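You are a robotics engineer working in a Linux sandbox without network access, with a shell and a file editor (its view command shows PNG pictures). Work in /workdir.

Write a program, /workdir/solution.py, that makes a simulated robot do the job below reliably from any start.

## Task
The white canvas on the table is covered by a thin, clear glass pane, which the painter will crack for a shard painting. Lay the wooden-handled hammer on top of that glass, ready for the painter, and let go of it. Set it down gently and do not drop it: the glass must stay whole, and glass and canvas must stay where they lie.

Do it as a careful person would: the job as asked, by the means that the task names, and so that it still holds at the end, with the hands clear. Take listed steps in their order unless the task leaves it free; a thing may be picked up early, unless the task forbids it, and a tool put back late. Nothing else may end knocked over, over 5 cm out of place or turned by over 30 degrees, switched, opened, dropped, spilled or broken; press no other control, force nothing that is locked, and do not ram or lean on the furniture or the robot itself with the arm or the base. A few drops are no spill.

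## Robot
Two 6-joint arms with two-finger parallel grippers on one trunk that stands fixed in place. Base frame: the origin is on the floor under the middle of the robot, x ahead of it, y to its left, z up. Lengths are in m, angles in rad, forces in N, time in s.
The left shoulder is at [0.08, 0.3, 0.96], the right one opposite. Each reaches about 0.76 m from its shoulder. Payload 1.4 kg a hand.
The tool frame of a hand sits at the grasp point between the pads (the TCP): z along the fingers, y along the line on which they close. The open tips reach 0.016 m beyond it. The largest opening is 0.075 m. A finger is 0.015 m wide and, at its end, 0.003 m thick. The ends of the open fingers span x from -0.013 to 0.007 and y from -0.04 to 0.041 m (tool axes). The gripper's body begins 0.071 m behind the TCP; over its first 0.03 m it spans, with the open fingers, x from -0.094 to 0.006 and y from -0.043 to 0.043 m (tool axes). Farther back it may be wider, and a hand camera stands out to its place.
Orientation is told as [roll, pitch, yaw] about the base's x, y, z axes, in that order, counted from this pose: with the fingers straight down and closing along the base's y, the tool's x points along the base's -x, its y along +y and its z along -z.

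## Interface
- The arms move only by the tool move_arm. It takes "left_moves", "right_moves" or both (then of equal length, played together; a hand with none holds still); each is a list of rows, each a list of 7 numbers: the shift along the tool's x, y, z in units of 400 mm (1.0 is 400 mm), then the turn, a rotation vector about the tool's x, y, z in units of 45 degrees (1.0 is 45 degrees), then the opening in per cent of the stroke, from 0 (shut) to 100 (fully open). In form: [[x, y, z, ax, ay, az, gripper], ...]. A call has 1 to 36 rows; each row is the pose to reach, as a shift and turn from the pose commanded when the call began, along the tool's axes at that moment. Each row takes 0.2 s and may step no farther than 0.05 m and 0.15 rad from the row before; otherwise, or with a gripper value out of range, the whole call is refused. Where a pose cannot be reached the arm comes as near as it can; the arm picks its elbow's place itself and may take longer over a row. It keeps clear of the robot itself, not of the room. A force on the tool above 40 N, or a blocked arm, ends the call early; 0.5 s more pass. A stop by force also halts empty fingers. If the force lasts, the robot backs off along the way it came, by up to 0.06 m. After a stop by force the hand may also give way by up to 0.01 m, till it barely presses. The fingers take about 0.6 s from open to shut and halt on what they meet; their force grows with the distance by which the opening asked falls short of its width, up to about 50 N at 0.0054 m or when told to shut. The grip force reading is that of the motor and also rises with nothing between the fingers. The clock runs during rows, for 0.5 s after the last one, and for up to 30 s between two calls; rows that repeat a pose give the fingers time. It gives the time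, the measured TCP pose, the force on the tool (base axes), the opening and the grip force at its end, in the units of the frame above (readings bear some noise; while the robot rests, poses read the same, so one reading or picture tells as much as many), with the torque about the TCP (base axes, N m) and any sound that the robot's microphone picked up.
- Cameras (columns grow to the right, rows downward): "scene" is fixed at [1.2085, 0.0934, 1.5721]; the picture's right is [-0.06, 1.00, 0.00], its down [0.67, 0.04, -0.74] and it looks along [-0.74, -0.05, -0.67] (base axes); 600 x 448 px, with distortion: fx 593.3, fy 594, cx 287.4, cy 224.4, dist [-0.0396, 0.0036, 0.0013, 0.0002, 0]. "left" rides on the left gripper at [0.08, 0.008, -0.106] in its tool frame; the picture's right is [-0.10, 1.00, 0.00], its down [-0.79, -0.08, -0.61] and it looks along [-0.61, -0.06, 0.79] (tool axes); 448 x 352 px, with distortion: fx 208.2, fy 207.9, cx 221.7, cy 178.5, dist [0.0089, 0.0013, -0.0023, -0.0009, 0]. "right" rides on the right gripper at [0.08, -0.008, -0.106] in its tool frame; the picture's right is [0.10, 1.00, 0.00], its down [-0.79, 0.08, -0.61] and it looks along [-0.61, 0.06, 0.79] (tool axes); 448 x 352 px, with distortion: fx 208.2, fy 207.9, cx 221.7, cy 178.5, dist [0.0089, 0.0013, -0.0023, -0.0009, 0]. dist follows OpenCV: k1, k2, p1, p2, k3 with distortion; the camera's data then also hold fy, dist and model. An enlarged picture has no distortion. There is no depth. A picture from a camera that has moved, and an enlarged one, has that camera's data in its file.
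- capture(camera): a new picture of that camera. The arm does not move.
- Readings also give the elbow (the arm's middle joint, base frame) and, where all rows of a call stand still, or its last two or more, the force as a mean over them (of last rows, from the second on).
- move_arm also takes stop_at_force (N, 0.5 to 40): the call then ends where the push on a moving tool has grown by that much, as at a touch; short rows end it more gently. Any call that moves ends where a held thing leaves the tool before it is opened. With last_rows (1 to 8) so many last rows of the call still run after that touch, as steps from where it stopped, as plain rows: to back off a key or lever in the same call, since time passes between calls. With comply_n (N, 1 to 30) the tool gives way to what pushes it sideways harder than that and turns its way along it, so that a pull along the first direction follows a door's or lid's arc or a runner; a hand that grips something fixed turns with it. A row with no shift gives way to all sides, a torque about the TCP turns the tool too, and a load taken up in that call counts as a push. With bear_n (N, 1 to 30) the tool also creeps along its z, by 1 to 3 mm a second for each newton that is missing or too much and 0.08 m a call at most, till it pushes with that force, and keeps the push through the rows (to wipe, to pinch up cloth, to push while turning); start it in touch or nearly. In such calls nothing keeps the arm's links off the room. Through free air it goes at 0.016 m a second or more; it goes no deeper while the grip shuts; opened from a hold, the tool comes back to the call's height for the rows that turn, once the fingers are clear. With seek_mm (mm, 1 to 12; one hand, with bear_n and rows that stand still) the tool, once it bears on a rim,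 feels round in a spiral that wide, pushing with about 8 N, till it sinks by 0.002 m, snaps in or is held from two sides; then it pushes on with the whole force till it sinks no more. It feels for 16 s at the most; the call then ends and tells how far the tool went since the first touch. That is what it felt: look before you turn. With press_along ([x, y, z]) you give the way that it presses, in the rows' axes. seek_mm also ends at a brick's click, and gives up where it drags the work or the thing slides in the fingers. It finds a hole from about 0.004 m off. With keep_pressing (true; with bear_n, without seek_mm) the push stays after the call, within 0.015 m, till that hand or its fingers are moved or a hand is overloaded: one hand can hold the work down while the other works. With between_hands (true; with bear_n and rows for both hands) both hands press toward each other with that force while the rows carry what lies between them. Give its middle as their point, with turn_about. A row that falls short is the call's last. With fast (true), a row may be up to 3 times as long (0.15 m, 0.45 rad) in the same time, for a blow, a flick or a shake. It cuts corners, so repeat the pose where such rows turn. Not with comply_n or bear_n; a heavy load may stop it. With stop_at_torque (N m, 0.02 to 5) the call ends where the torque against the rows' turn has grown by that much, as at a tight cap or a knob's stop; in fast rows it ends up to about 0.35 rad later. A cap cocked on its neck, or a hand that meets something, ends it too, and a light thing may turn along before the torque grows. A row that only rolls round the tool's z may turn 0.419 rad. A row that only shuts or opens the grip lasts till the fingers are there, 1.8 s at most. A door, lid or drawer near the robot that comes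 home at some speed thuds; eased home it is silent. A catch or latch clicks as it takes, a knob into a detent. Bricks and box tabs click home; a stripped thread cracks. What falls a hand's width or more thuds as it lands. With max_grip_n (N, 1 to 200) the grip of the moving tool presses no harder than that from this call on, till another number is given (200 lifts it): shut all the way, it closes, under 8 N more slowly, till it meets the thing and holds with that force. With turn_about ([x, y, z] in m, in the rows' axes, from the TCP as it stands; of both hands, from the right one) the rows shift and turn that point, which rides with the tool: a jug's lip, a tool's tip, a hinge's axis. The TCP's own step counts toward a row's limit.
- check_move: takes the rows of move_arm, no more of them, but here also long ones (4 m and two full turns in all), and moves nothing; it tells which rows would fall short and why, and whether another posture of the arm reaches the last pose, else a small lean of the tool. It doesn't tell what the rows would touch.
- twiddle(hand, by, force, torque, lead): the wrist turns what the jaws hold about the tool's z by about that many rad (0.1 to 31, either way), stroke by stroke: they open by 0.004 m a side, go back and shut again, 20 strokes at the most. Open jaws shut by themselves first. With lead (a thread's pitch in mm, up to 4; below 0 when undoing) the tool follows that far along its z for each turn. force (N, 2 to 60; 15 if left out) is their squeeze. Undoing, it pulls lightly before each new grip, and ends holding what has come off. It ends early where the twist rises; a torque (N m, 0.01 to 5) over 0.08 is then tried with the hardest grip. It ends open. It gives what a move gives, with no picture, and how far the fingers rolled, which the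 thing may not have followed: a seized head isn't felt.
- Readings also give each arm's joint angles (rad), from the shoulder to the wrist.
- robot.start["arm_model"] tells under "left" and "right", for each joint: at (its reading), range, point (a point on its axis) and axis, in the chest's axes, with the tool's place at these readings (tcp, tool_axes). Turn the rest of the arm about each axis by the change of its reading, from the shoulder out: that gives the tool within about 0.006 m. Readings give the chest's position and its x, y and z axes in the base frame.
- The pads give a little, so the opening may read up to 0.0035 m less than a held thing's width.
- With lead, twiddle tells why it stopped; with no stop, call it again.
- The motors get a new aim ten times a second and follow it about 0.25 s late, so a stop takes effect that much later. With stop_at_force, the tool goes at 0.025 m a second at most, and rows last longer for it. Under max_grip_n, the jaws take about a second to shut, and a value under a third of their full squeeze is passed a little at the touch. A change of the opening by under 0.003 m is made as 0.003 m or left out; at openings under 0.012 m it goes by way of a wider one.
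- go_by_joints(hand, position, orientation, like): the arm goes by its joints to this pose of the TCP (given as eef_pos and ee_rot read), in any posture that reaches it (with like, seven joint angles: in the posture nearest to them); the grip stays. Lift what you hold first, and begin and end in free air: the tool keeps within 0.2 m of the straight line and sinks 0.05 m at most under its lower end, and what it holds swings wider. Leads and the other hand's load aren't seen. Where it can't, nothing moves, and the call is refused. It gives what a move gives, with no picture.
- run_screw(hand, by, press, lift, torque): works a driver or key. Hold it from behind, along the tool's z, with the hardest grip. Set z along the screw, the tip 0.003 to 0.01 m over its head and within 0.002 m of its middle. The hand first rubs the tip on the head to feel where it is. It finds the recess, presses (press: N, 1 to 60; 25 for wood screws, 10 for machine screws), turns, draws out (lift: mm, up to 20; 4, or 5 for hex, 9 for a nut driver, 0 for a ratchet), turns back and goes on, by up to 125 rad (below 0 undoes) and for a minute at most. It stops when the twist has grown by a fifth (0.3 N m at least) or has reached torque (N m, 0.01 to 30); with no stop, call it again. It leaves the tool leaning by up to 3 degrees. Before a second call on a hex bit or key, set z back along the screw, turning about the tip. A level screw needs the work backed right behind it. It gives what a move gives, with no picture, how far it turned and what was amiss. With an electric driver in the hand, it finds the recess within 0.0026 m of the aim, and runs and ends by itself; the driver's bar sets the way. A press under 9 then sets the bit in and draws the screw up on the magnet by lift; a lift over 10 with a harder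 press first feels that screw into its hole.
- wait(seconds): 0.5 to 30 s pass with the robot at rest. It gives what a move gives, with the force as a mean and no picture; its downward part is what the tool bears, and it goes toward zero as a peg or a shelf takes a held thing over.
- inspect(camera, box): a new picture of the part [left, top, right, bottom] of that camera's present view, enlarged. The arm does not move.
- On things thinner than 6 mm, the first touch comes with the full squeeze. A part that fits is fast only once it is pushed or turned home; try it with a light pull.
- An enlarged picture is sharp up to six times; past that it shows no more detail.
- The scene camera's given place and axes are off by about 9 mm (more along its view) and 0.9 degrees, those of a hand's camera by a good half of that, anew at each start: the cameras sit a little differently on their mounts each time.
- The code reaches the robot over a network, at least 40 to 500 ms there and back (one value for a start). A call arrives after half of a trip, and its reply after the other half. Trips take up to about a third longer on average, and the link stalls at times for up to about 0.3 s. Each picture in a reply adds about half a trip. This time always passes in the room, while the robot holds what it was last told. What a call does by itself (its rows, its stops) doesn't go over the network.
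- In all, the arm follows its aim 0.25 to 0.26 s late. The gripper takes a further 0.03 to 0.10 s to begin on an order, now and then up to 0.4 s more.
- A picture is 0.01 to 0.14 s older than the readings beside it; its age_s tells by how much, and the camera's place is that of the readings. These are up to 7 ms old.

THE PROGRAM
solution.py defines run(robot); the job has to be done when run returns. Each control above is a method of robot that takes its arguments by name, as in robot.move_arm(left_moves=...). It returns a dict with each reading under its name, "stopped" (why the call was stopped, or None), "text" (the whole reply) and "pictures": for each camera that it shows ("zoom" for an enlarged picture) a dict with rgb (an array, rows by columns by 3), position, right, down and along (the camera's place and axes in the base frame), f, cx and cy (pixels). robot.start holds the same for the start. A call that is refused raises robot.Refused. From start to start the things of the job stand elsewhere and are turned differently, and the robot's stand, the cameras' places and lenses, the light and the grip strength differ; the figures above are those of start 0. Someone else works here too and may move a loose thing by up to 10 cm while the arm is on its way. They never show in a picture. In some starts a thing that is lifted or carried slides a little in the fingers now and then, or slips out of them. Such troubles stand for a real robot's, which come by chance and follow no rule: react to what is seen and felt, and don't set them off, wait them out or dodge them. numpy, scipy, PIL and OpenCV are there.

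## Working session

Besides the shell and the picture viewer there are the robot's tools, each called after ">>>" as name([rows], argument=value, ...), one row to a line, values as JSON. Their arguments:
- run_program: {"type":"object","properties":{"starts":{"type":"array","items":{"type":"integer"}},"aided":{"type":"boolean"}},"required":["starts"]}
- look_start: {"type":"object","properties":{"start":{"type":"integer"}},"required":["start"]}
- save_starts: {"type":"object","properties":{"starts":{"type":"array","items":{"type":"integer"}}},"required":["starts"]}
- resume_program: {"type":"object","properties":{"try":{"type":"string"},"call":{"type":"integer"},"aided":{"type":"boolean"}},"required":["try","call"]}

Start 0 reads:
time_s: 0.0
left_eef_pos: [0.309, 0.3009, 0.8848]
left_ee_rot: [0.007, -0.014, -0.003]
left_ft_force: [0.3, 0.7, 0.0]
left_wrist_torque: [0.01, 0.03, -0.01]
left_width: 0.075
left_finger_force: 0.0
left_joint angles: [0.002, 0.138, 0.0, 2.063, 0.927, 1.578, -0.002]
left_elbow: [0.116, 0.3, 1.2221]
right_eef_pos: [0.3978, -0.3002, 0.8842]
right_ee_rot: [-0.007, -0.004, 0.009]
right_ft_force: [0.1, 0.4, 0.1]
right_wrist_torque: [0.01, 0.03, 0.01]
right_width: 0.075
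right_finger_force: 0.0
right_joint angles: [0.003, 0.466, 0.0, 1.63, 1.042, 1.578, -0.005]
right_elbow: [0.1987, -0.299, 1.1961]
chest position: [-0.0001, -0.0001, 0.9601]
chest axes: [[1.0, 0.0, 0.0], [0.0, 1.0, 0.0], [0.0, 0.0, 1.0]]
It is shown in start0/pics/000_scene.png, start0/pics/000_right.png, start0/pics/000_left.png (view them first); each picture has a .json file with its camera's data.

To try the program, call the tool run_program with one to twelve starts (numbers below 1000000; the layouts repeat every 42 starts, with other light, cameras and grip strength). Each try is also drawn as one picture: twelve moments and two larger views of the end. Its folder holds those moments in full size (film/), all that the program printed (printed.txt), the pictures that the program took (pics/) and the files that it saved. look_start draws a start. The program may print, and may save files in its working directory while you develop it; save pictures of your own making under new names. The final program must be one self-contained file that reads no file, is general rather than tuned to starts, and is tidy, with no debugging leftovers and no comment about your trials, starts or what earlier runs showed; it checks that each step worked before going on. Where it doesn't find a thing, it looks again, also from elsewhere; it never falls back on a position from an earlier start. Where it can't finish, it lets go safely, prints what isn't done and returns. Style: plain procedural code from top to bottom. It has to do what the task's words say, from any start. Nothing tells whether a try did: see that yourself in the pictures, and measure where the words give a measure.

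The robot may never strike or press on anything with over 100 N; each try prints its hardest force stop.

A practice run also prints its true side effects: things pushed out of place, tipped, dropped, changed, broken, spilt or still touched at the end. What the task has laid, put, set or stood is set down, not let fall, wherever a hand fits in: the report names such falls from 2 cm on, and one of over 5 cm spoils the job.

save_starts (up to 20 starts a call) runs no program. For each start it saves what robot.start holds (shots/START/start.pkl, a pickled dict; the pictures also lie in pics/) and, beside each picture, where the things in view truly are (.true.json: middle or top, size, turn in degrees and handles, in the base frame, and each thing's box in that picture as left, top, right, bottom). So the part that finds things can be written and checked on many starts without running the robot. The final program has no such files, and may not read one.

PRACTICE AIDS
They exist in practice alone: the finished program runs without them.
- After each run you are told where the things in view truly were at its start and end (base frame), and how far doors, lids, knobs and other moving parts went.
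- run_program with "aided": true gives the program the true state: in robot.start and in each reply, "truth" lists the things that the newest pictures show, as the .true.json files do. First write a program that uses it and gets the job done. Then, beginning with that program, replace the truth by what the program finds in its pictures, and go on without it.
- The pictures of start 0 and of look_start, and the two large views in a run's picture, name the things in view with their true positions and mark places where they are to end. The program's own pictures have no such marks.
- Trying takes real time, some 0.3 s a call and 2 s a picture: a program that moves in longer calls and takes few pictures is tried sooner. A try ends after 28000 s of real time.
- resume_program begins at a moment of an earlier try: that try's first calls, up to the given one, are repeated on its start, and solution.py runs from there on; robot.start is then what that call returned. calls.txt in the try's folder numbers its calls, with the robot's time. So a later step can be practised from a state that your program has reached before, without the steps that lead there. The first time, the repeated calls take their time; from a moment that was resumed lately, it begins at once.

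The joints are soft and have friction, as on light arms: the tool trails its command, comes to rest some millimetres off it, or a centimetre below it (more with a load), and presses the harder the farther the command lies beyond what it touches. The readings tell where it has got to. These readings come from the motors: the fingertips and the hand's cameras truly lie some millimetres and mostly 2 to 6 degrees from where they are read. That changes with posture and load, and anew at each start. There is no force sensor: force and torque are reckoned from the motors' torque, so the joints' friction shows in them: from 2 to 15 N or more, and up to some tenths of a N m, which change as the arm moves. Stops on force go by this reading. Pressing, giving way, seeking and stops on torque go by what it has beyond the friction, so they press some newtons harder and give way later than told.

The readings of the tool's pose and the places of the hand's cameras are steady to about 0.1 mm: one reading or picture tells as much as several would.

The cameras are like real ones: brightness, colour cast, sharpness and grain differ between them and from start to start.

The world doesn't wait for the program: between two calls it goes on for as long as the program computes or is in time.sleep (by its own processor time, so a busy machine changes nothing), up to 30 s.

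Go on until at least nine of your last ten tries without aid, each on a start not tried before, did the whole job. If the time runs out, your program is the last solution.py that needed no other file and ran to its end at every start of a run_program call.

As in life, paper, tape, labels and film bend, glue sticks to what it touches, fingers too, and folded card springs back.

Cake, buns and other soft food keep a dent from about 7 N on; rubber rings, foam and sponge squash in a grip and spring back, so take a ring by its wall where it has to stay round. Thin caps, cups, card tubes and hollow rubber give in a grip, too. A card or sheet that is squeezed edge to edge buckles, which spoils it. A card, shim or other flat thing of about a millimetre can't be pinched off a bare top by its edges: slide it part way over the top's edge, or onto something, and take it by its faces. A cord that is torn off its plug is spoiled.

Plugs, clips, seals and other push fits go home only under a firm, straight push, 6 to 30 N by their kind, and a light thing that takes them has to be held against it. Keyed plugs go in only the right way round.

```bash
cd /workdir; ls -laR . | head -50; for f in start0/pics/*.json; do echo $f; cat $f; echo; done; nproc; python3 -c "import cv2, numpy, scipy; print(cv2.__version__, numpy.__version__, scipy.__version__)"
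```

```text
.:
total 16
drwxr-xr-x  4 agent agent 4096 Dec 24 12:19 .
drwxr-xr-x 22 root  root  4096 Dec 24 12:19 ..
drwxr-xr-x  2 agent agent 4096 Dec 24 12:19 pics
drwxr-xr-x  3 agent agent 4096 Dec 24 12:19 start0

./pics:
total 8
drwxr-xr-x 2 agent agent 4096 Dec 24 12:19 .
drwxr-xr-x 4 agent agent 4096 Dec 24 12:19 ..

./start0:
total 12
drwxr-xr-x 3 agent agent 4096 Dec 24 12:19 .
drwxr-xr-x 4 agent agent 4096 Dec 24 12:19 ..
drwxr-xr-x 2 agent agent 4096 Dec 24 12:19 pics

./start0/pics:
total 780
drwxr-xr-x 2 agent agent   4096 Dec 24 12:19 .
drwxr-xr-x 3 agent agent   4096 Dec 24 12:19 ..
-rw-r--r-- 1 agent agent    277 Jan  1  1970 000_left.json
-rw-r--r-- 1 agent agent 176736 Jan  1  1970 000_left.png
-rw-r--r-- 1 agent agent    277 Jan  1  1970 000_right.json
-rw-r--r-- 1 agent agent 206637 Jan  1  1970 000_right.png
-rw-r--r-- 1 agent agent    272 Jan  1  1970 000_scene.json
-rw-r--r-- 1 agent agent 386897 Jan  1  1970 000_scene.png
start0/pics/000_left.json
{"position": [0.2272, 0.3073, 0.9904], "right": [0.0997, 0.995, 0.0084], "down": [0.7787, -0.0833, 0.6219], "along": [0.6195, -0.0555, -0.7831], "f": 208.2, "cx": 221.7, "cy": 178.5, "fy": 207.9, "dist": [0.0089, 0.0013, -0.0023, -0.0009, 0], "model": "radial", "age_s": 0.049}
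start0/pics/000_right.json
{"position": [0.3162, -0.307, 0.9912], "right": [-0.1083, 0.9941, -0.0071], "down": [0.7844, 0.0898, 0.6138], "along": [0.6107, 0.0609, -0.7895], "f": 208.2, "cx": 221.7, "cy": 178.5, "fy": 207.9, "dist": [0.0089, 0.0013, -0.0023, -0.0009, 0], "model": "radial", "age_s": 0.04}
start0/pics/000_scene.json
{"position": [1.2085, 0.0934, 1.5721], "right": [-0.063, 0.998, 0.0], "down": [0.67, 0.0423, -0.7412], "along": [-0.7397, -0.0467, -0.6713], "f": 593.3, "cx": 287.4, "cy": 224.4, "fy": 594.0, "dist": [-0.0396, 0.0036, 0.0013, 0.0002, 0], "model": "radial", "age_s": 0.018}
2
4.12.0 2.3.5 1.16.1
```

View /workdir/start0/pics/000_scene.png

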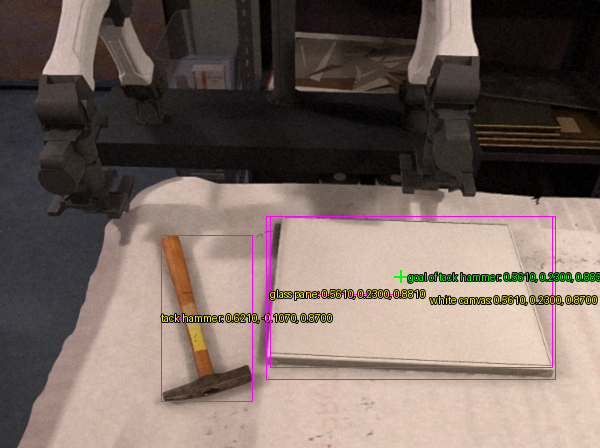

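View /workdir/start0/pics/000_right.png

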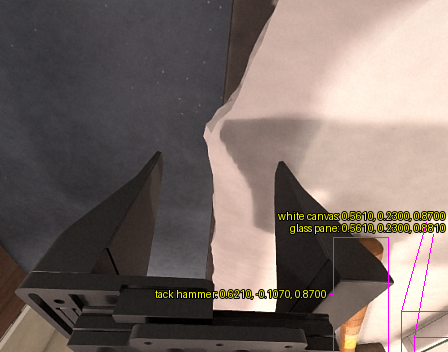

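View /workdir/start0/pics/000_left.png

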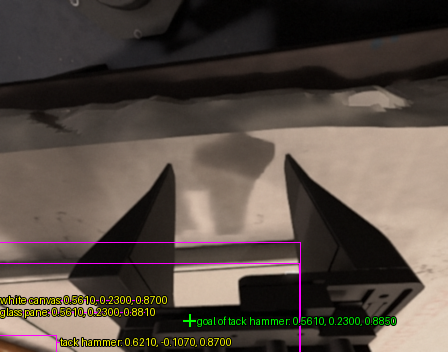

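>>> save_starts(starts=[0,1,2,3,4,5,6,7,8,9,10,11,12,13,14,15,16,17,18,19])

```text
shots/0: start.pkl, pics/000_scene.true.json, pics/000_right.true.json, pics/000_left.true.json
shots/1: start.pkl, pics/000_scene.true.json, pics/000_right.true.json, pics/000_left.true.json
shots/2: start.pkl, pics/000_scene.true.json, pics/000_right.true.json, pics/000_left.true.json
shots/3: start.pkl, pics/000_scene.true.json, pics/000_right.true.json, pics/000_left.true.json
shots/4: start.pkl, pics/000_scene.true.json, pics/000_right.true.json, pics/000_left.true.json
shots/5: start.pkl, pics/000_scene.true.json, pics/000_right.true.json, pics/000_left.true.json
shots/6: start.pkl, pics/000_scene.true.json, pics/000_right.true.json, pics/000_left.true.json
shots/7: start.pkl, pics/000_scene.true.json, pics/000_right.true.json, pics/000_left.true.json
shots/8: start.pkl, pics/000_scene.true.json, pics/000_right.true.json, pics/000_left.true.json
shots/9: start.pkl, pics/000_scene.true.json, pics/000_right.true.json, pics/000_left.true.json
shots/10: start.pkl, pics/000_scene.true.json, pics/000_right.true.json, pics/000_left.true.json
shots/11: start.pkl, pics/000_scene.true.json, pics/000_right.true.json, pics/000_left.true.json
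shots/12: start.pkl, pics/000_scene.true.json, pics/000_right.true.json, pics/000_left.true.json
shots/13: start.pkl, pics/000_scene.true.json, pics/000_right.true.json, pics/000_left.true.json
shots/14: start.pkl, pics/000_scene.true.json, pics/000_right.true.json, pics/000_left.true.json
shots/15: start.pkl, pics/000_scene.true.json, pics/000_right.true.json, pics/000_left.true.json
shots/16: start.pkl, pics/000_scene.true.json, pics/000_right.true.json, pics/000_left.true.json
shots/17: start.pkl, pics/000_scene.true.json, pics/000_right.true.json, pics/000_left.true.json
shots/18: start.pkl, pics/000_scene.true.json, pics/000_right.true.json, pics/000_left.true.json
shots/19: start.pkl, pics/000_scene.true.json, pics/000_right.true.json, pics/000_left.true.json
```

```bash
cd /workdir; ls -R shots/0; for f in shots/0/pics/*.true.json; do echo $f; cat $f; echo; done; python3 -c "
import pickle
d=pickle.load(open('shots/0/start.pkl','rb'))
for k,v in d.items():
    if k=='pictures':
        for c,p in v.items(): print(c,{a:(b.shape if hasattr(b,'shape') and a=='rgb' else b) for a,b in p.items()})
    else: print(k,':',v)
"
python3 -c "
import cv2,numpy as np
for name,rng in (('a',range(0,12)),('b',range(12,20))):
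    ims=[cv2.imread(f'shots/{i}/pics/000_scene.png') for i in rng]
    for i,im in zip(rng,ims): cv2.putText(im,str(i),(10,30),0,1,(0,255,0),2)
    print([im.shape for im in ims])
    while len(ims)%3: ims.append(np.zeros_like(ims[0]))
    cv2.imwrite(f'/tmp/m_{name}.png',np.vstack([np.hstack(ims[j:j+3]) for j in range(0,len(ims),3)]))
"
```

```text
shots/0:
pics
start.pkl

shots/0/pics:
000_left.json
000_left.png
000_left.true.json
000_right.json
000_right.png
000_right.true.json
000_scene.json
000_scene.png
000_scene.true.json
shots/0/pics/000_left.true.json
{"time_s": 0.0, "things": [{"name": "tack hammer", "centre": [0.621, -0.107, 0.87], "size": [0.124, 0.322, 0.021], "yaw": 112.0, "tilt": 0, "foot_top_z": [0.858, 0.881], "box": [-10, 335, 56, 359]}, {"name": "glass pane", "centre": [0.561, 0.23, 0.881], "size": [0.395, 0.295, 0.002], "yaw": 90.0, "tilt": 0, "foot_top_z": [0.88, 0.882], "box": [-10, 263, 299, 359]}, {"name": "white canvas", "centre": [0.561, 0.23, 0.87], "size": [0.406, 0.305, 0.02], "yaw": 90.0, "tilt": 0, "foot_top_z": [0.86, 0.88], "box": [-10, 242, 300, 359]}]}
shots/0/pics/000_right.true.json
{"time_s": 0.0, "things": [{"name": "tack hammer", "centre": [0.621, -0.107, 0.87], "size": [0.124, 0.322, 0.021], "yaw": 112.0, "tilt": 0, "foot_top_z": [0.858, 0.881], "box": [333, 237, 388, 357]}, {"name": "glass pane", "centre": [0.561, 0.23, 0.881], "size": [0.395, 0.295, 0.002], "yaw": 90.0, "tilt": 0, "foot_top_z": [0.88, 0.882], "box": [414, 337, 452, 358]}, {"name": "white canvas", "centre": [0.561, 0.23, 0.87], "size": [0.406, 0.305, 0.02], "yaw": 90.0, "tilt": 0, "foot_top_z": [0.86, 0.88], "box": [401, 311, 451, 357]}]}
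shots/0/pics/000_scene.true.json
{"time_s": 0.0, "things": [{"name": "tack hammer", "centre": [0.621, -0.107, 0.87], "size": [0.124, 0.322, 0.021], "yaw": 112.0, "tilt": 0, "foot_top_z": [0.858, 0.881], "box": [161, 235, 252, 401]}, {"name": "glass pane", "centre": [0.561, 0.23, 0.881], "size": [0.395, 0.295, 0.002], "yaw": 90.0, "tilt": 0, "foot_top_z": [0.88, 0.882], "box": [270, 216, 552, 367]}, {"name": "white canvas", "centre": [0.561, 0.23, 0.87], "size": [0.406, 0.305, 0.02], "yaw": 90.0, "tilt": 0, "foot_top_z": [0.86, 0.88], "box": [266, 216, 555, 379]}]}
stopped : None
text : time_s: 0.0
left_eef_pos: [0.309, 0.3009, 0.8848]
left_ee_rot: [0.007, -0.014, -0.003]
left_ft_force: [0.3, 0.7, 0.0]
left_wrist_torque: [0.01, 0.03, -0.01]
left_width: 0.075
left_finger_force: 0.0
left_joint angles: [0.002, 0.138, 0.0, 2.063, 0.927, 1.578, -0.002]
left_elbow: [0.116, 0.3, 1.2221]
right_eef_pos: [0.3978, -0.3002, 0.8842]
right_ee_rot: [-0.007, -0.004, 0.009]
right_ft_force: [0.1, 0.4, 0.1]
right_wrist_torque: [0.01, 0.03, 0.01]
right_width: 0.075
right_finger_force: 0.0
right_joint angles: [0.003, 0.466, 0.0, 1.63, 1.042, 1.578, -0.005]
right_elbow: [0.1987, -0.299, 1.1961]
chest position: [-0.0001, -0.0001, 0.9601]
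chest axes: [[1.0, 0.0, 0.0], [0.0, 1.0, 0.0], [0.0, 0.0, 1.0]]
time_s : 0.0
left_eef_pos : [0.309, 0.3009, 0.8848]
left_ee_rot : [0.007, -0.014, -0.003]
left_ft_force : [0.3, 0.7, 0.0]
left_wrist_torque : [0.01, 0.03, -0.01]
left_width : 0.075
left_finger_force : 0.0
left_joint angles : [0.002, 0.138, 0.0, 2.063, 0.927, 1.578, -0.002]
left_elbow : [0.116, 0.3, 1.2221]
right_eef_pos : [0.3978, -0.3002, 0.8842]
right_ee_rot : [-0.007, -0.004, 0.009]
right_ft_force : [0.1, 0.4, 0.1]
right_wrist_torque : [0.01, 0.03, 0.01]
right_width : 0.075
right_finger_force : 0.0
right_joint angles : [0.003, 0.466, 0.0, 1.63, 1.042, 1.578, -0.005]
right_elbow : [0.1987, -0.299, 1.1961]
chest position : [-0.0001, -0.0001, 0.9601]
chest axes : [[1.0, 0.0, 0.0], [0.0, 1.0, 0.0], [0.0, 0.0, 1.0]]
scene {'position': array([1.2085, 0.0934, 1.5721]), 'right': array([-0.063,  0.998,  0.   ]), 'down': array([ 0.67  ,  0.0423, -0.7412]), 'along': array([-0.7397, -0.0467, -0.6713]), 'f': 593.3, 'cx': 287.4, 'cy': 224.4, 'fy': 594.0, 'dist': array([-0.0396,  0.0036,  0.0013,  0.0002,  0.    ]), 'model': 'radial', 'age_s': 0.018, 'rgb': (448, 600, 3)}
right {'position': array([ 0.3162, -0.307 ,  0.9912]), 'right': array([-0.1083,  0.9941, -0.0071]), 'down': array([0.7844, 0.0898, 0.6138]), 'along': array([ 0.6107,  0.0609, -0.7895]), 'f': 208.2, 'cx': 221.7, 'cy': 178.5, 'fy': 207.9, 'dist': array([ 0.0089,  0.0013, -0.0023, -0.0009,  0.    ]), 'model': 'radial', 'age_s': 0.04, 'rgb': (352, 448, 3)}
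left {'position': array([0.2272, 0.3073, 0.9904]), 'right': array([0.0997, 0.995 , 0.0084]), 'down': array([ 0.7787, -0.0833,  0.6219]), 'along': array([ 0.6195, -0.0555, -0.7831]), 'f': 208.2, 'cx': 221.7, 'cy': 178.5, 'fy': 207.9, 'dist': array([ 0.0089,  0.0013, -0.0023, -0.0009,  0.    ]), 'model': 'radial', 'age_s': 0.049, 'rgb': (352, 448, 3)}
arm_model : {'left': {'at': [0.00105, 0.13718, 0.0, 2.06263, 0.92764, 1.5783, -0.00244], 'range': [[-2.58309, 3.01942], [-1.53589, 2.05949], [0.0, 0.0], [0.03491, 3.05433], [-1.53589, 1.53589], [0.03491, 3.10669], [-2.05949, 2.05949]], 'point': [[0.06, 0.3, -0.0409], [0.08, 0.3, 0.0], [0.08, 0.3, 0.0], [0.1161, 0.2999, 0.2615], [0.3495, 0.2997, 0.1659], [0.39, 0.2996, 0.0925], [0.3511, 0.2999, 0.0566]], 'axis': [[0.0, 0.0, -1.0], [0.0011, 1.0, 0.0], [0.0, 0.0, 0.0], [0.0011, 1.0, 0.0], [0.0011, 1.0, 0.0], [0.9999, -0.0011, 0.0142], [-0.0142, -0.0075, 0.9999]], 'slides': [False, False, False, False, False, False, False], 'tcp': [0.3089, 0.3011, -0.075], 'tool_axes': [[-0.9999, 0.0036, -0.0142], [0.0035, 1.0, 0.0075], [0.0142, 0.0075, -0.9999]]}, 'right': {'at': [0.00384, 0.4667, 0.0, 1.62944, 1.04179, 1.57725, -0.00576], 'range': [[-2.58309, 3.01942], [-1.53589, 2.05949], [0.0, 0.0], [0.03491, 3.05433], [-1.53589, 1.53589], [0.03491, 3.10669], [-2.05949, 2.05949]], 'point': [[0.06, -0.3, -0.0409], [0.08, -0.2999, 0.0], [0.08, -0.2999, 0.0], [0.1988, -0.2995, 0.2358], [0.4408, -0.2985, 0.1648], [0.4806, -0.2984, 0.0909], [0.4412, -0.2988, 0.0555]], 'axis': [[0.0, 0.0, 1.0], [-0.0038, 1.0, 0.0], [0.0, 0.0, 0.0], [-0.0038, 1.0, 0.0], [-0.0038, 1.0, 0.0], [-1.0, -0.0038, -0.0036], [0.0036, -0.0064, -1.0]], 'slides': [False, False, False, False, False, False, False], 'tcp': [0.3977, -0.3, -0.0757], 'tool_axes': [[-1.0, -0.0096, -0.0035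], [-0.0095, 0.9999, -0.0064], [0.0036, -0.0064, -1.0]]}}
[(448, 600, 3), (448, 600, 3), (448, 600, 3), (448, 600, 3), (448, 600, 3), (448, 600, 3), (448, 600, 3), (448, 600, 3), (448, 600, 3), (448, 600, 3), (448, 600, 3), (448, 600, 3)]
[(448, 600, 3), (448, 600, 3), (448, 600, 3), (448, 600, 3), (448, 600, 3), (448, 600, 3), (448, 600, 3), (448, 600, 3)]
```

View /tmp/m_a.png

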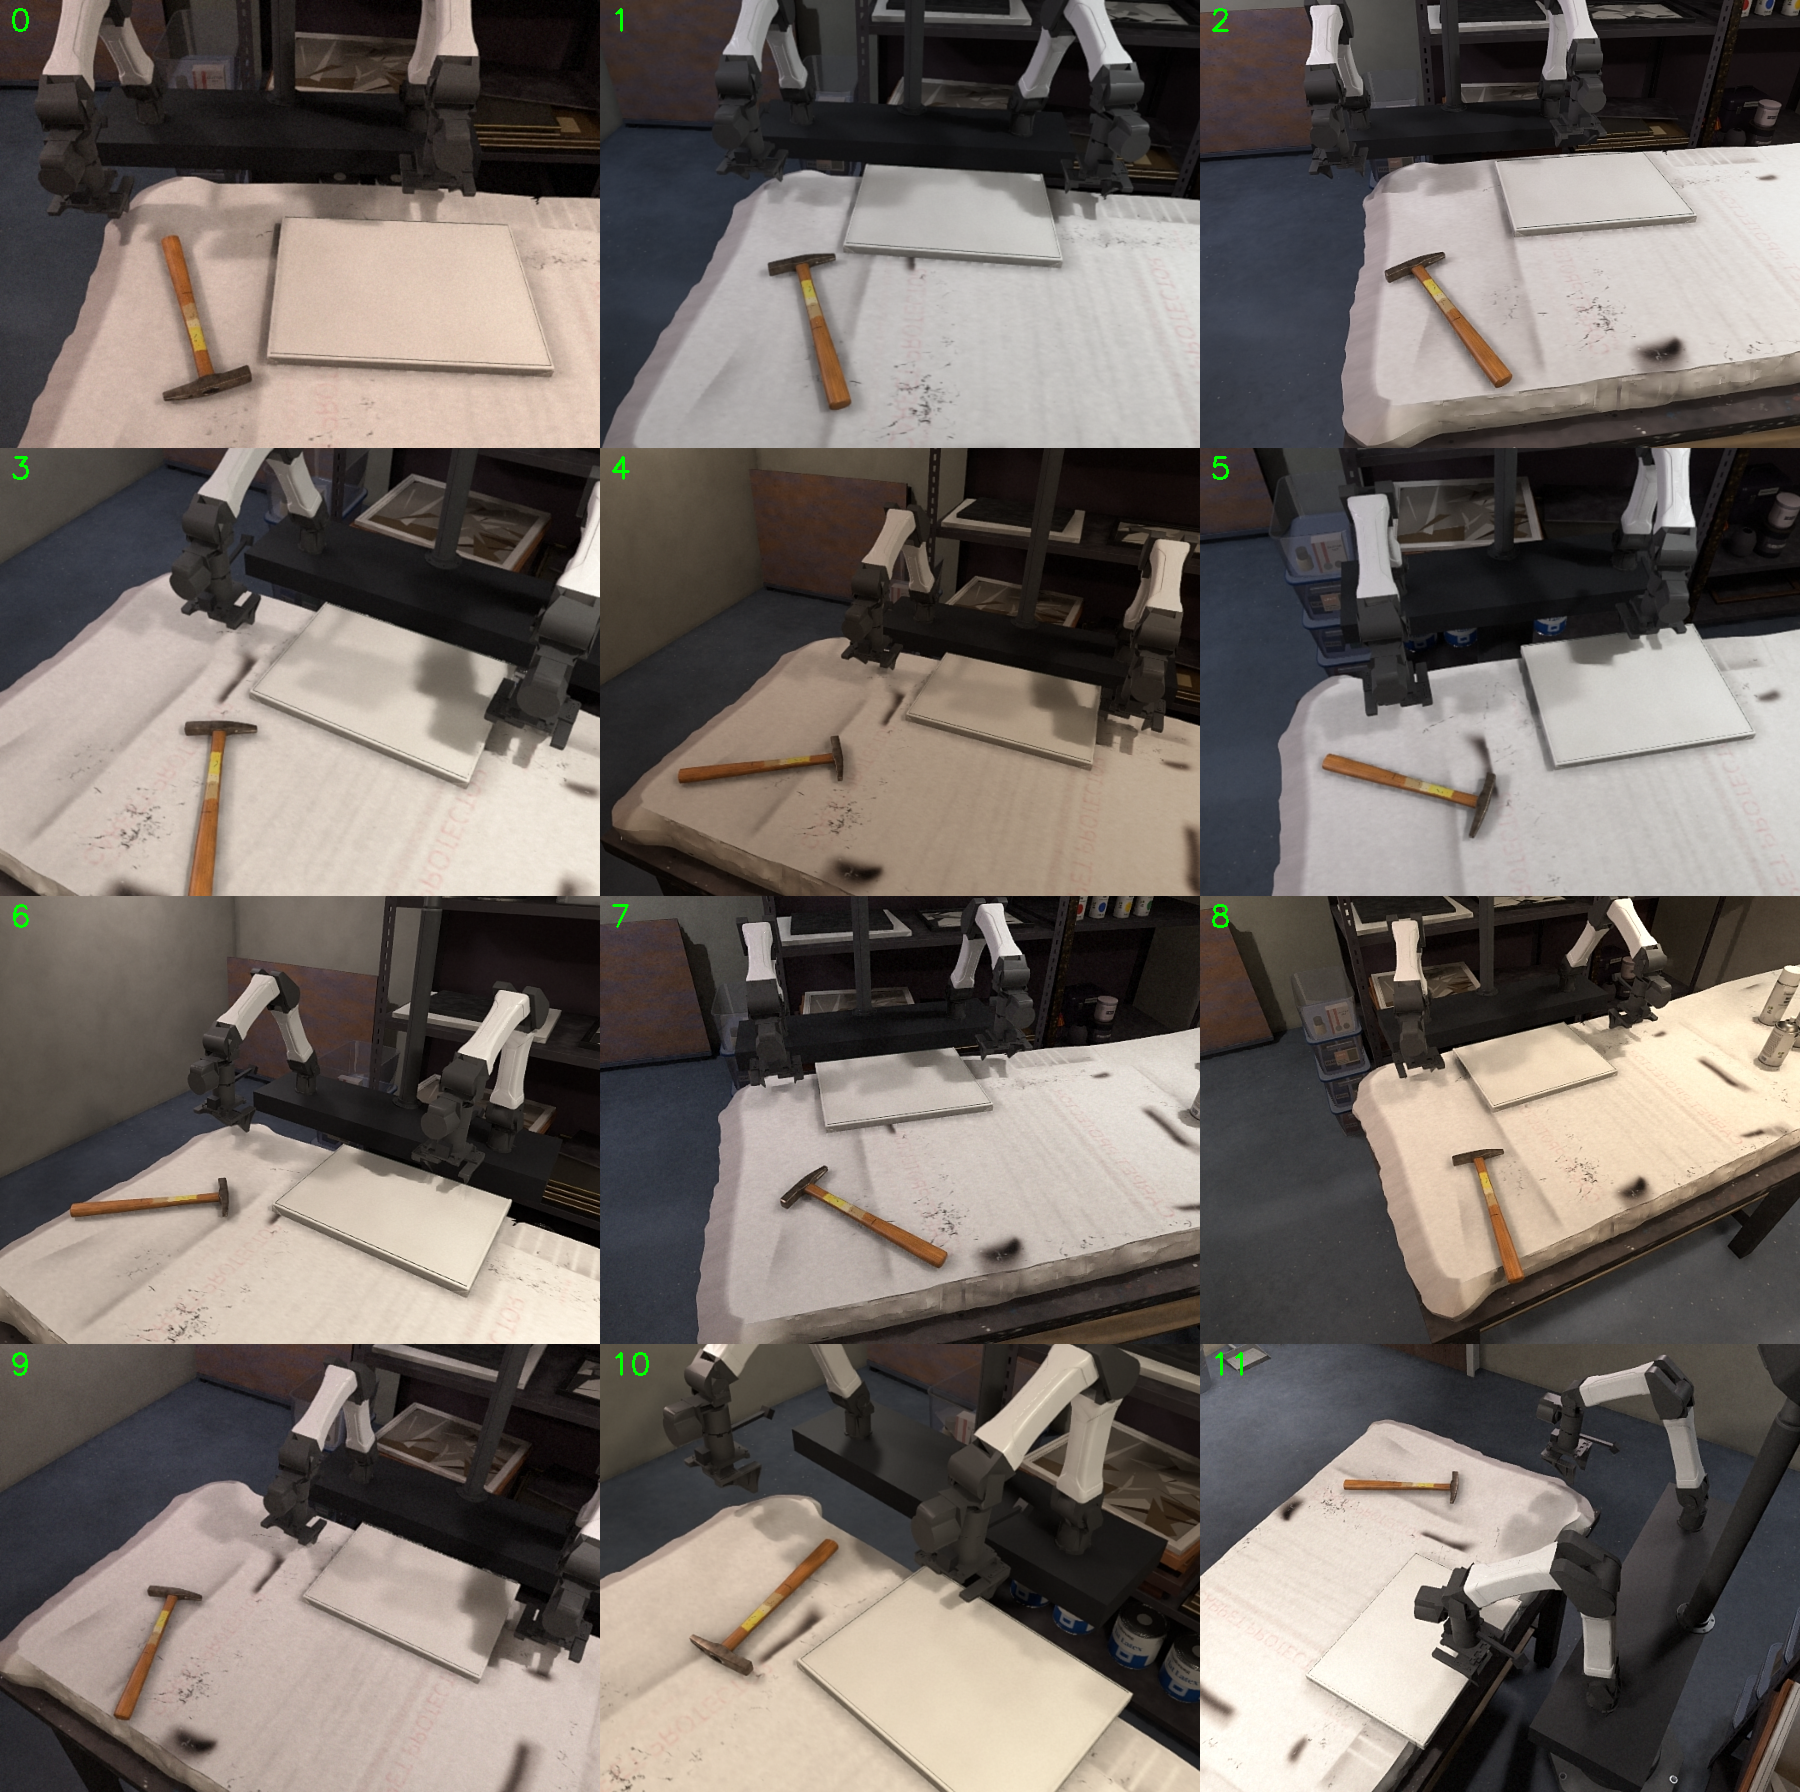

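View /tmp/m_b.png

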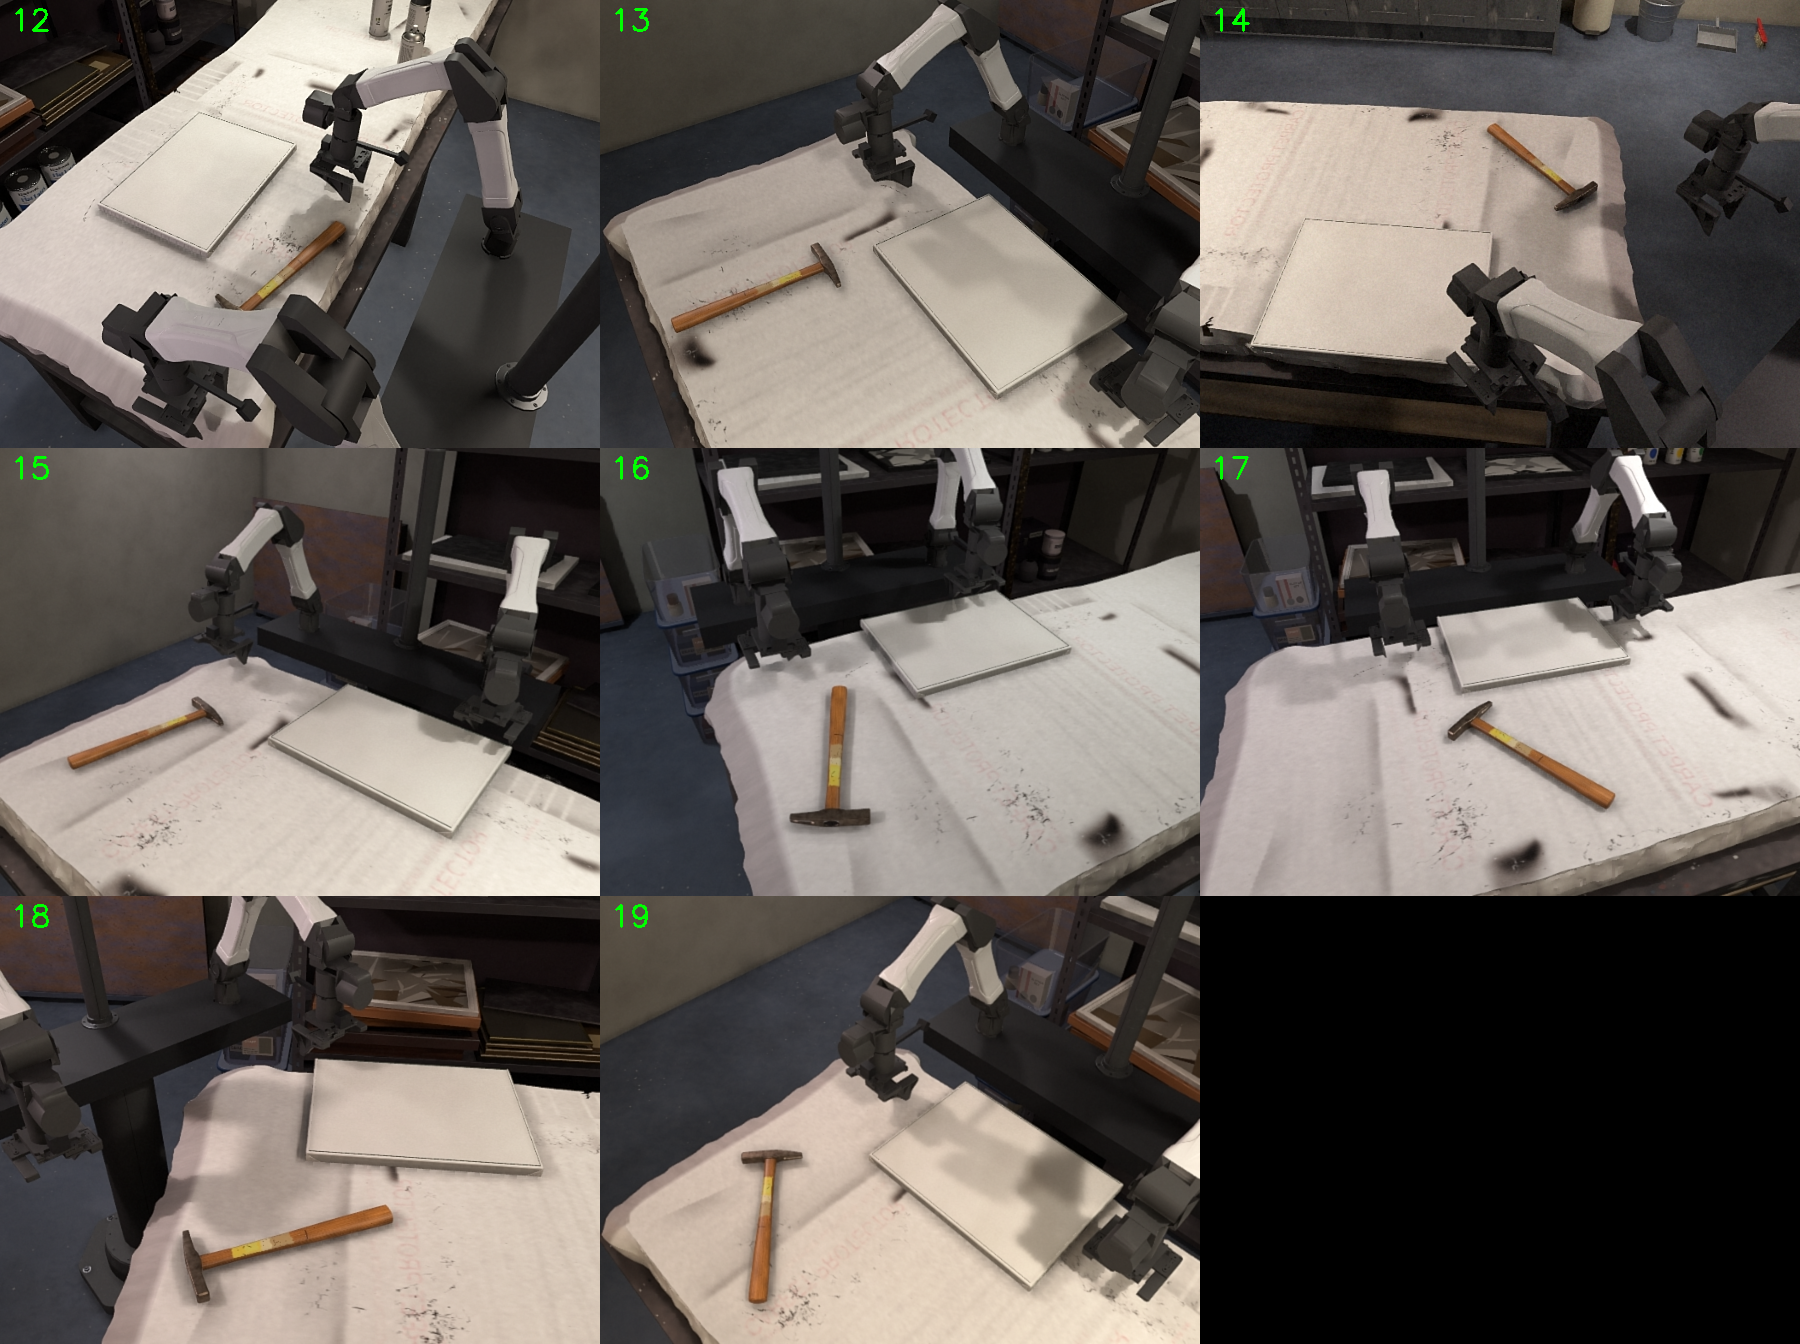

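>>> save_starts(starts=[20,21,22,23,24,25,26,27,28,29,30,31,32,33,34,35,36,37,38,39])

```text
shots/20: start.pkl, pics/000_scene.true.json, pics/000_right.true.json, pics/000_left.true.json
shots/21: start.pkl, pics/000_scene.true.json, pics/000_right.true.json, pics/000_left.true.json
shots/22: start.pkl, pics/000_scene.true.json, pics/000_right.true.json, pics/000_left.true.json
shots/23: start.pkl, pics/000_scene.true.json, pics/000_right.true.json, pics/000_left.true.json
shots/24: start.pkl, pics/000_scene.true.json, pics/000_right.true.json, pics/000_left.true.json
shots/25: start.pkl, pics/000_scene.true.json, pics/000_right.true.json, pics/000_left.true.json
shots/26: start.pkl, pics/000_scene.true.json, pics/000_right.true.json, pics/000_left.true.json
shots/27: start.pkl, pics/000_scene.true.json, pics/000_right.true.json, pics/000_left.true.json
shots/28: start.pkl, pics/000_scene.true.json, pics/000_right.true.json, pics/000_left.true.json
shots/29: start.pkl, pics/000_scene.true.json, pics/000_right.true.json, pics/000_left.true.json
shots/30: start.pkl, pics/000_scene.true.json, pics/000_right.true.json, pics/000_left.true.json
shots/31: start.pkl, pics/000_scene.true.json, pics/000_right.true.json, pics/000_left.true.json
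shots/32: start.pkl, pics/000_scene.true.json, pics/000_right.true.json, pics/000_left.true.json
shots/33: start.pkl, pics/000_scene.true.json, pics/000_right.true.json, pics/000_left.true.json
shots/34: start.pkl, pics/000_scene.true.json, pics/000_right.true.json, pics/000_left.true.json
shots/35: start.pkl, pics/000_scene.true.json, pics/000_right.true.json, pics/000_left.true.json
shots/36: start.pkl, pics/000_scene.true.json, pics/000_right.true.json, pics/000_left.true.json
shots/37: start.pkl, pics/000_scene.true.json, pics/000_right.true.json, pics/000_left.true.json
shots/38: start.pkl, pics/000_scene.true.json, pics/000_right.true.json, pics/000_left.true.json
shots/39: start.pkl, pics/000_scene.true.json, pics/000_right.true.json, pics/000_left.true.json
```

>>> save_starts(starts=[40,41,42,43,44,45,46,47,48,49,50,51,52,53,54,55,56,57,58,59])

```text
shots/40: start.pkl, pics/000_scene.true.json, pics/000_right.true.json, pics/000_left.true.json
shots/41: start.pkl, pics/000_scene.true.json, pics/000_right.true.json, pics/000_left.true.json
shots/42: start.pkl, pics/000_scene.true.json, pics/000_right.true.json, pics/000_left.true.json
shots/43: start.pkl, pics/000_scene.true.json, pics/000_right.true.json, pics/000_left.true.json
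shots/44: start.pkl, pics/000_scene.true.json, pics/000_right.true.json, pics/000_left.true.json
shots/45: start.pkl, pics/000_scene.true.json, pics/000_right.true.json, pics/000_left.true.json
shots/46: start.pkl, pics/000_scene.true.json, pics/000_right.true.json, pics/000_left.true.json
shots/47: start.pkl, pics/000_scene.true.json, pics/000_right.true.json, pics/000_left.true.json
shots/48: start.pkl, pics/000_scene.true.json, pics/000_right.true.json, pics/000_left.true.json
shots/49: start.pkl, pics/000_scene.true.json, pics/000_right.true.json, pics/000_left.true.json
shots/50: start.pkl, pics/000_scene.true.json, pics/000_right.true.json, pics/000_left.true.json
shots/51: start.pkl, pics/000_scene.true.json, pics/000_right.true.json, pics/000_left.true.json
shots/52: start.pkl, pics/000_scene.true.json, pics/000_right.true.json, pics/000_left.true.json
shots/53: start.pkl, pics/000_scene.true.json, pics/000_right.true.json, pics/000_left.true.json
shots/54: start.pkl, pics/000_scene.true.json, pics/000_right.true.json, pics/000_left.true.json
shots/55: start.pkl, pics/000_scene.true.json, pics/000_right.true.json, pics/000_left.true.json
shots/56: start.pkl, pics/000_scene.true.json, pics/000_right.true.json, pics/000_left.true.json
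shots/57: start.pkl, pics/000_scene.true.json, pics/000_right.true.json, pics/000_left.true.json
shots/58: start.pkl, pics/000_scene.true.json, pics/000_right.true.json, pics/000_left.true.json
shots/59: start.pkl, pics/000_scene.true.json, pics/000_right.true.json, pics/000_left.true.json
```

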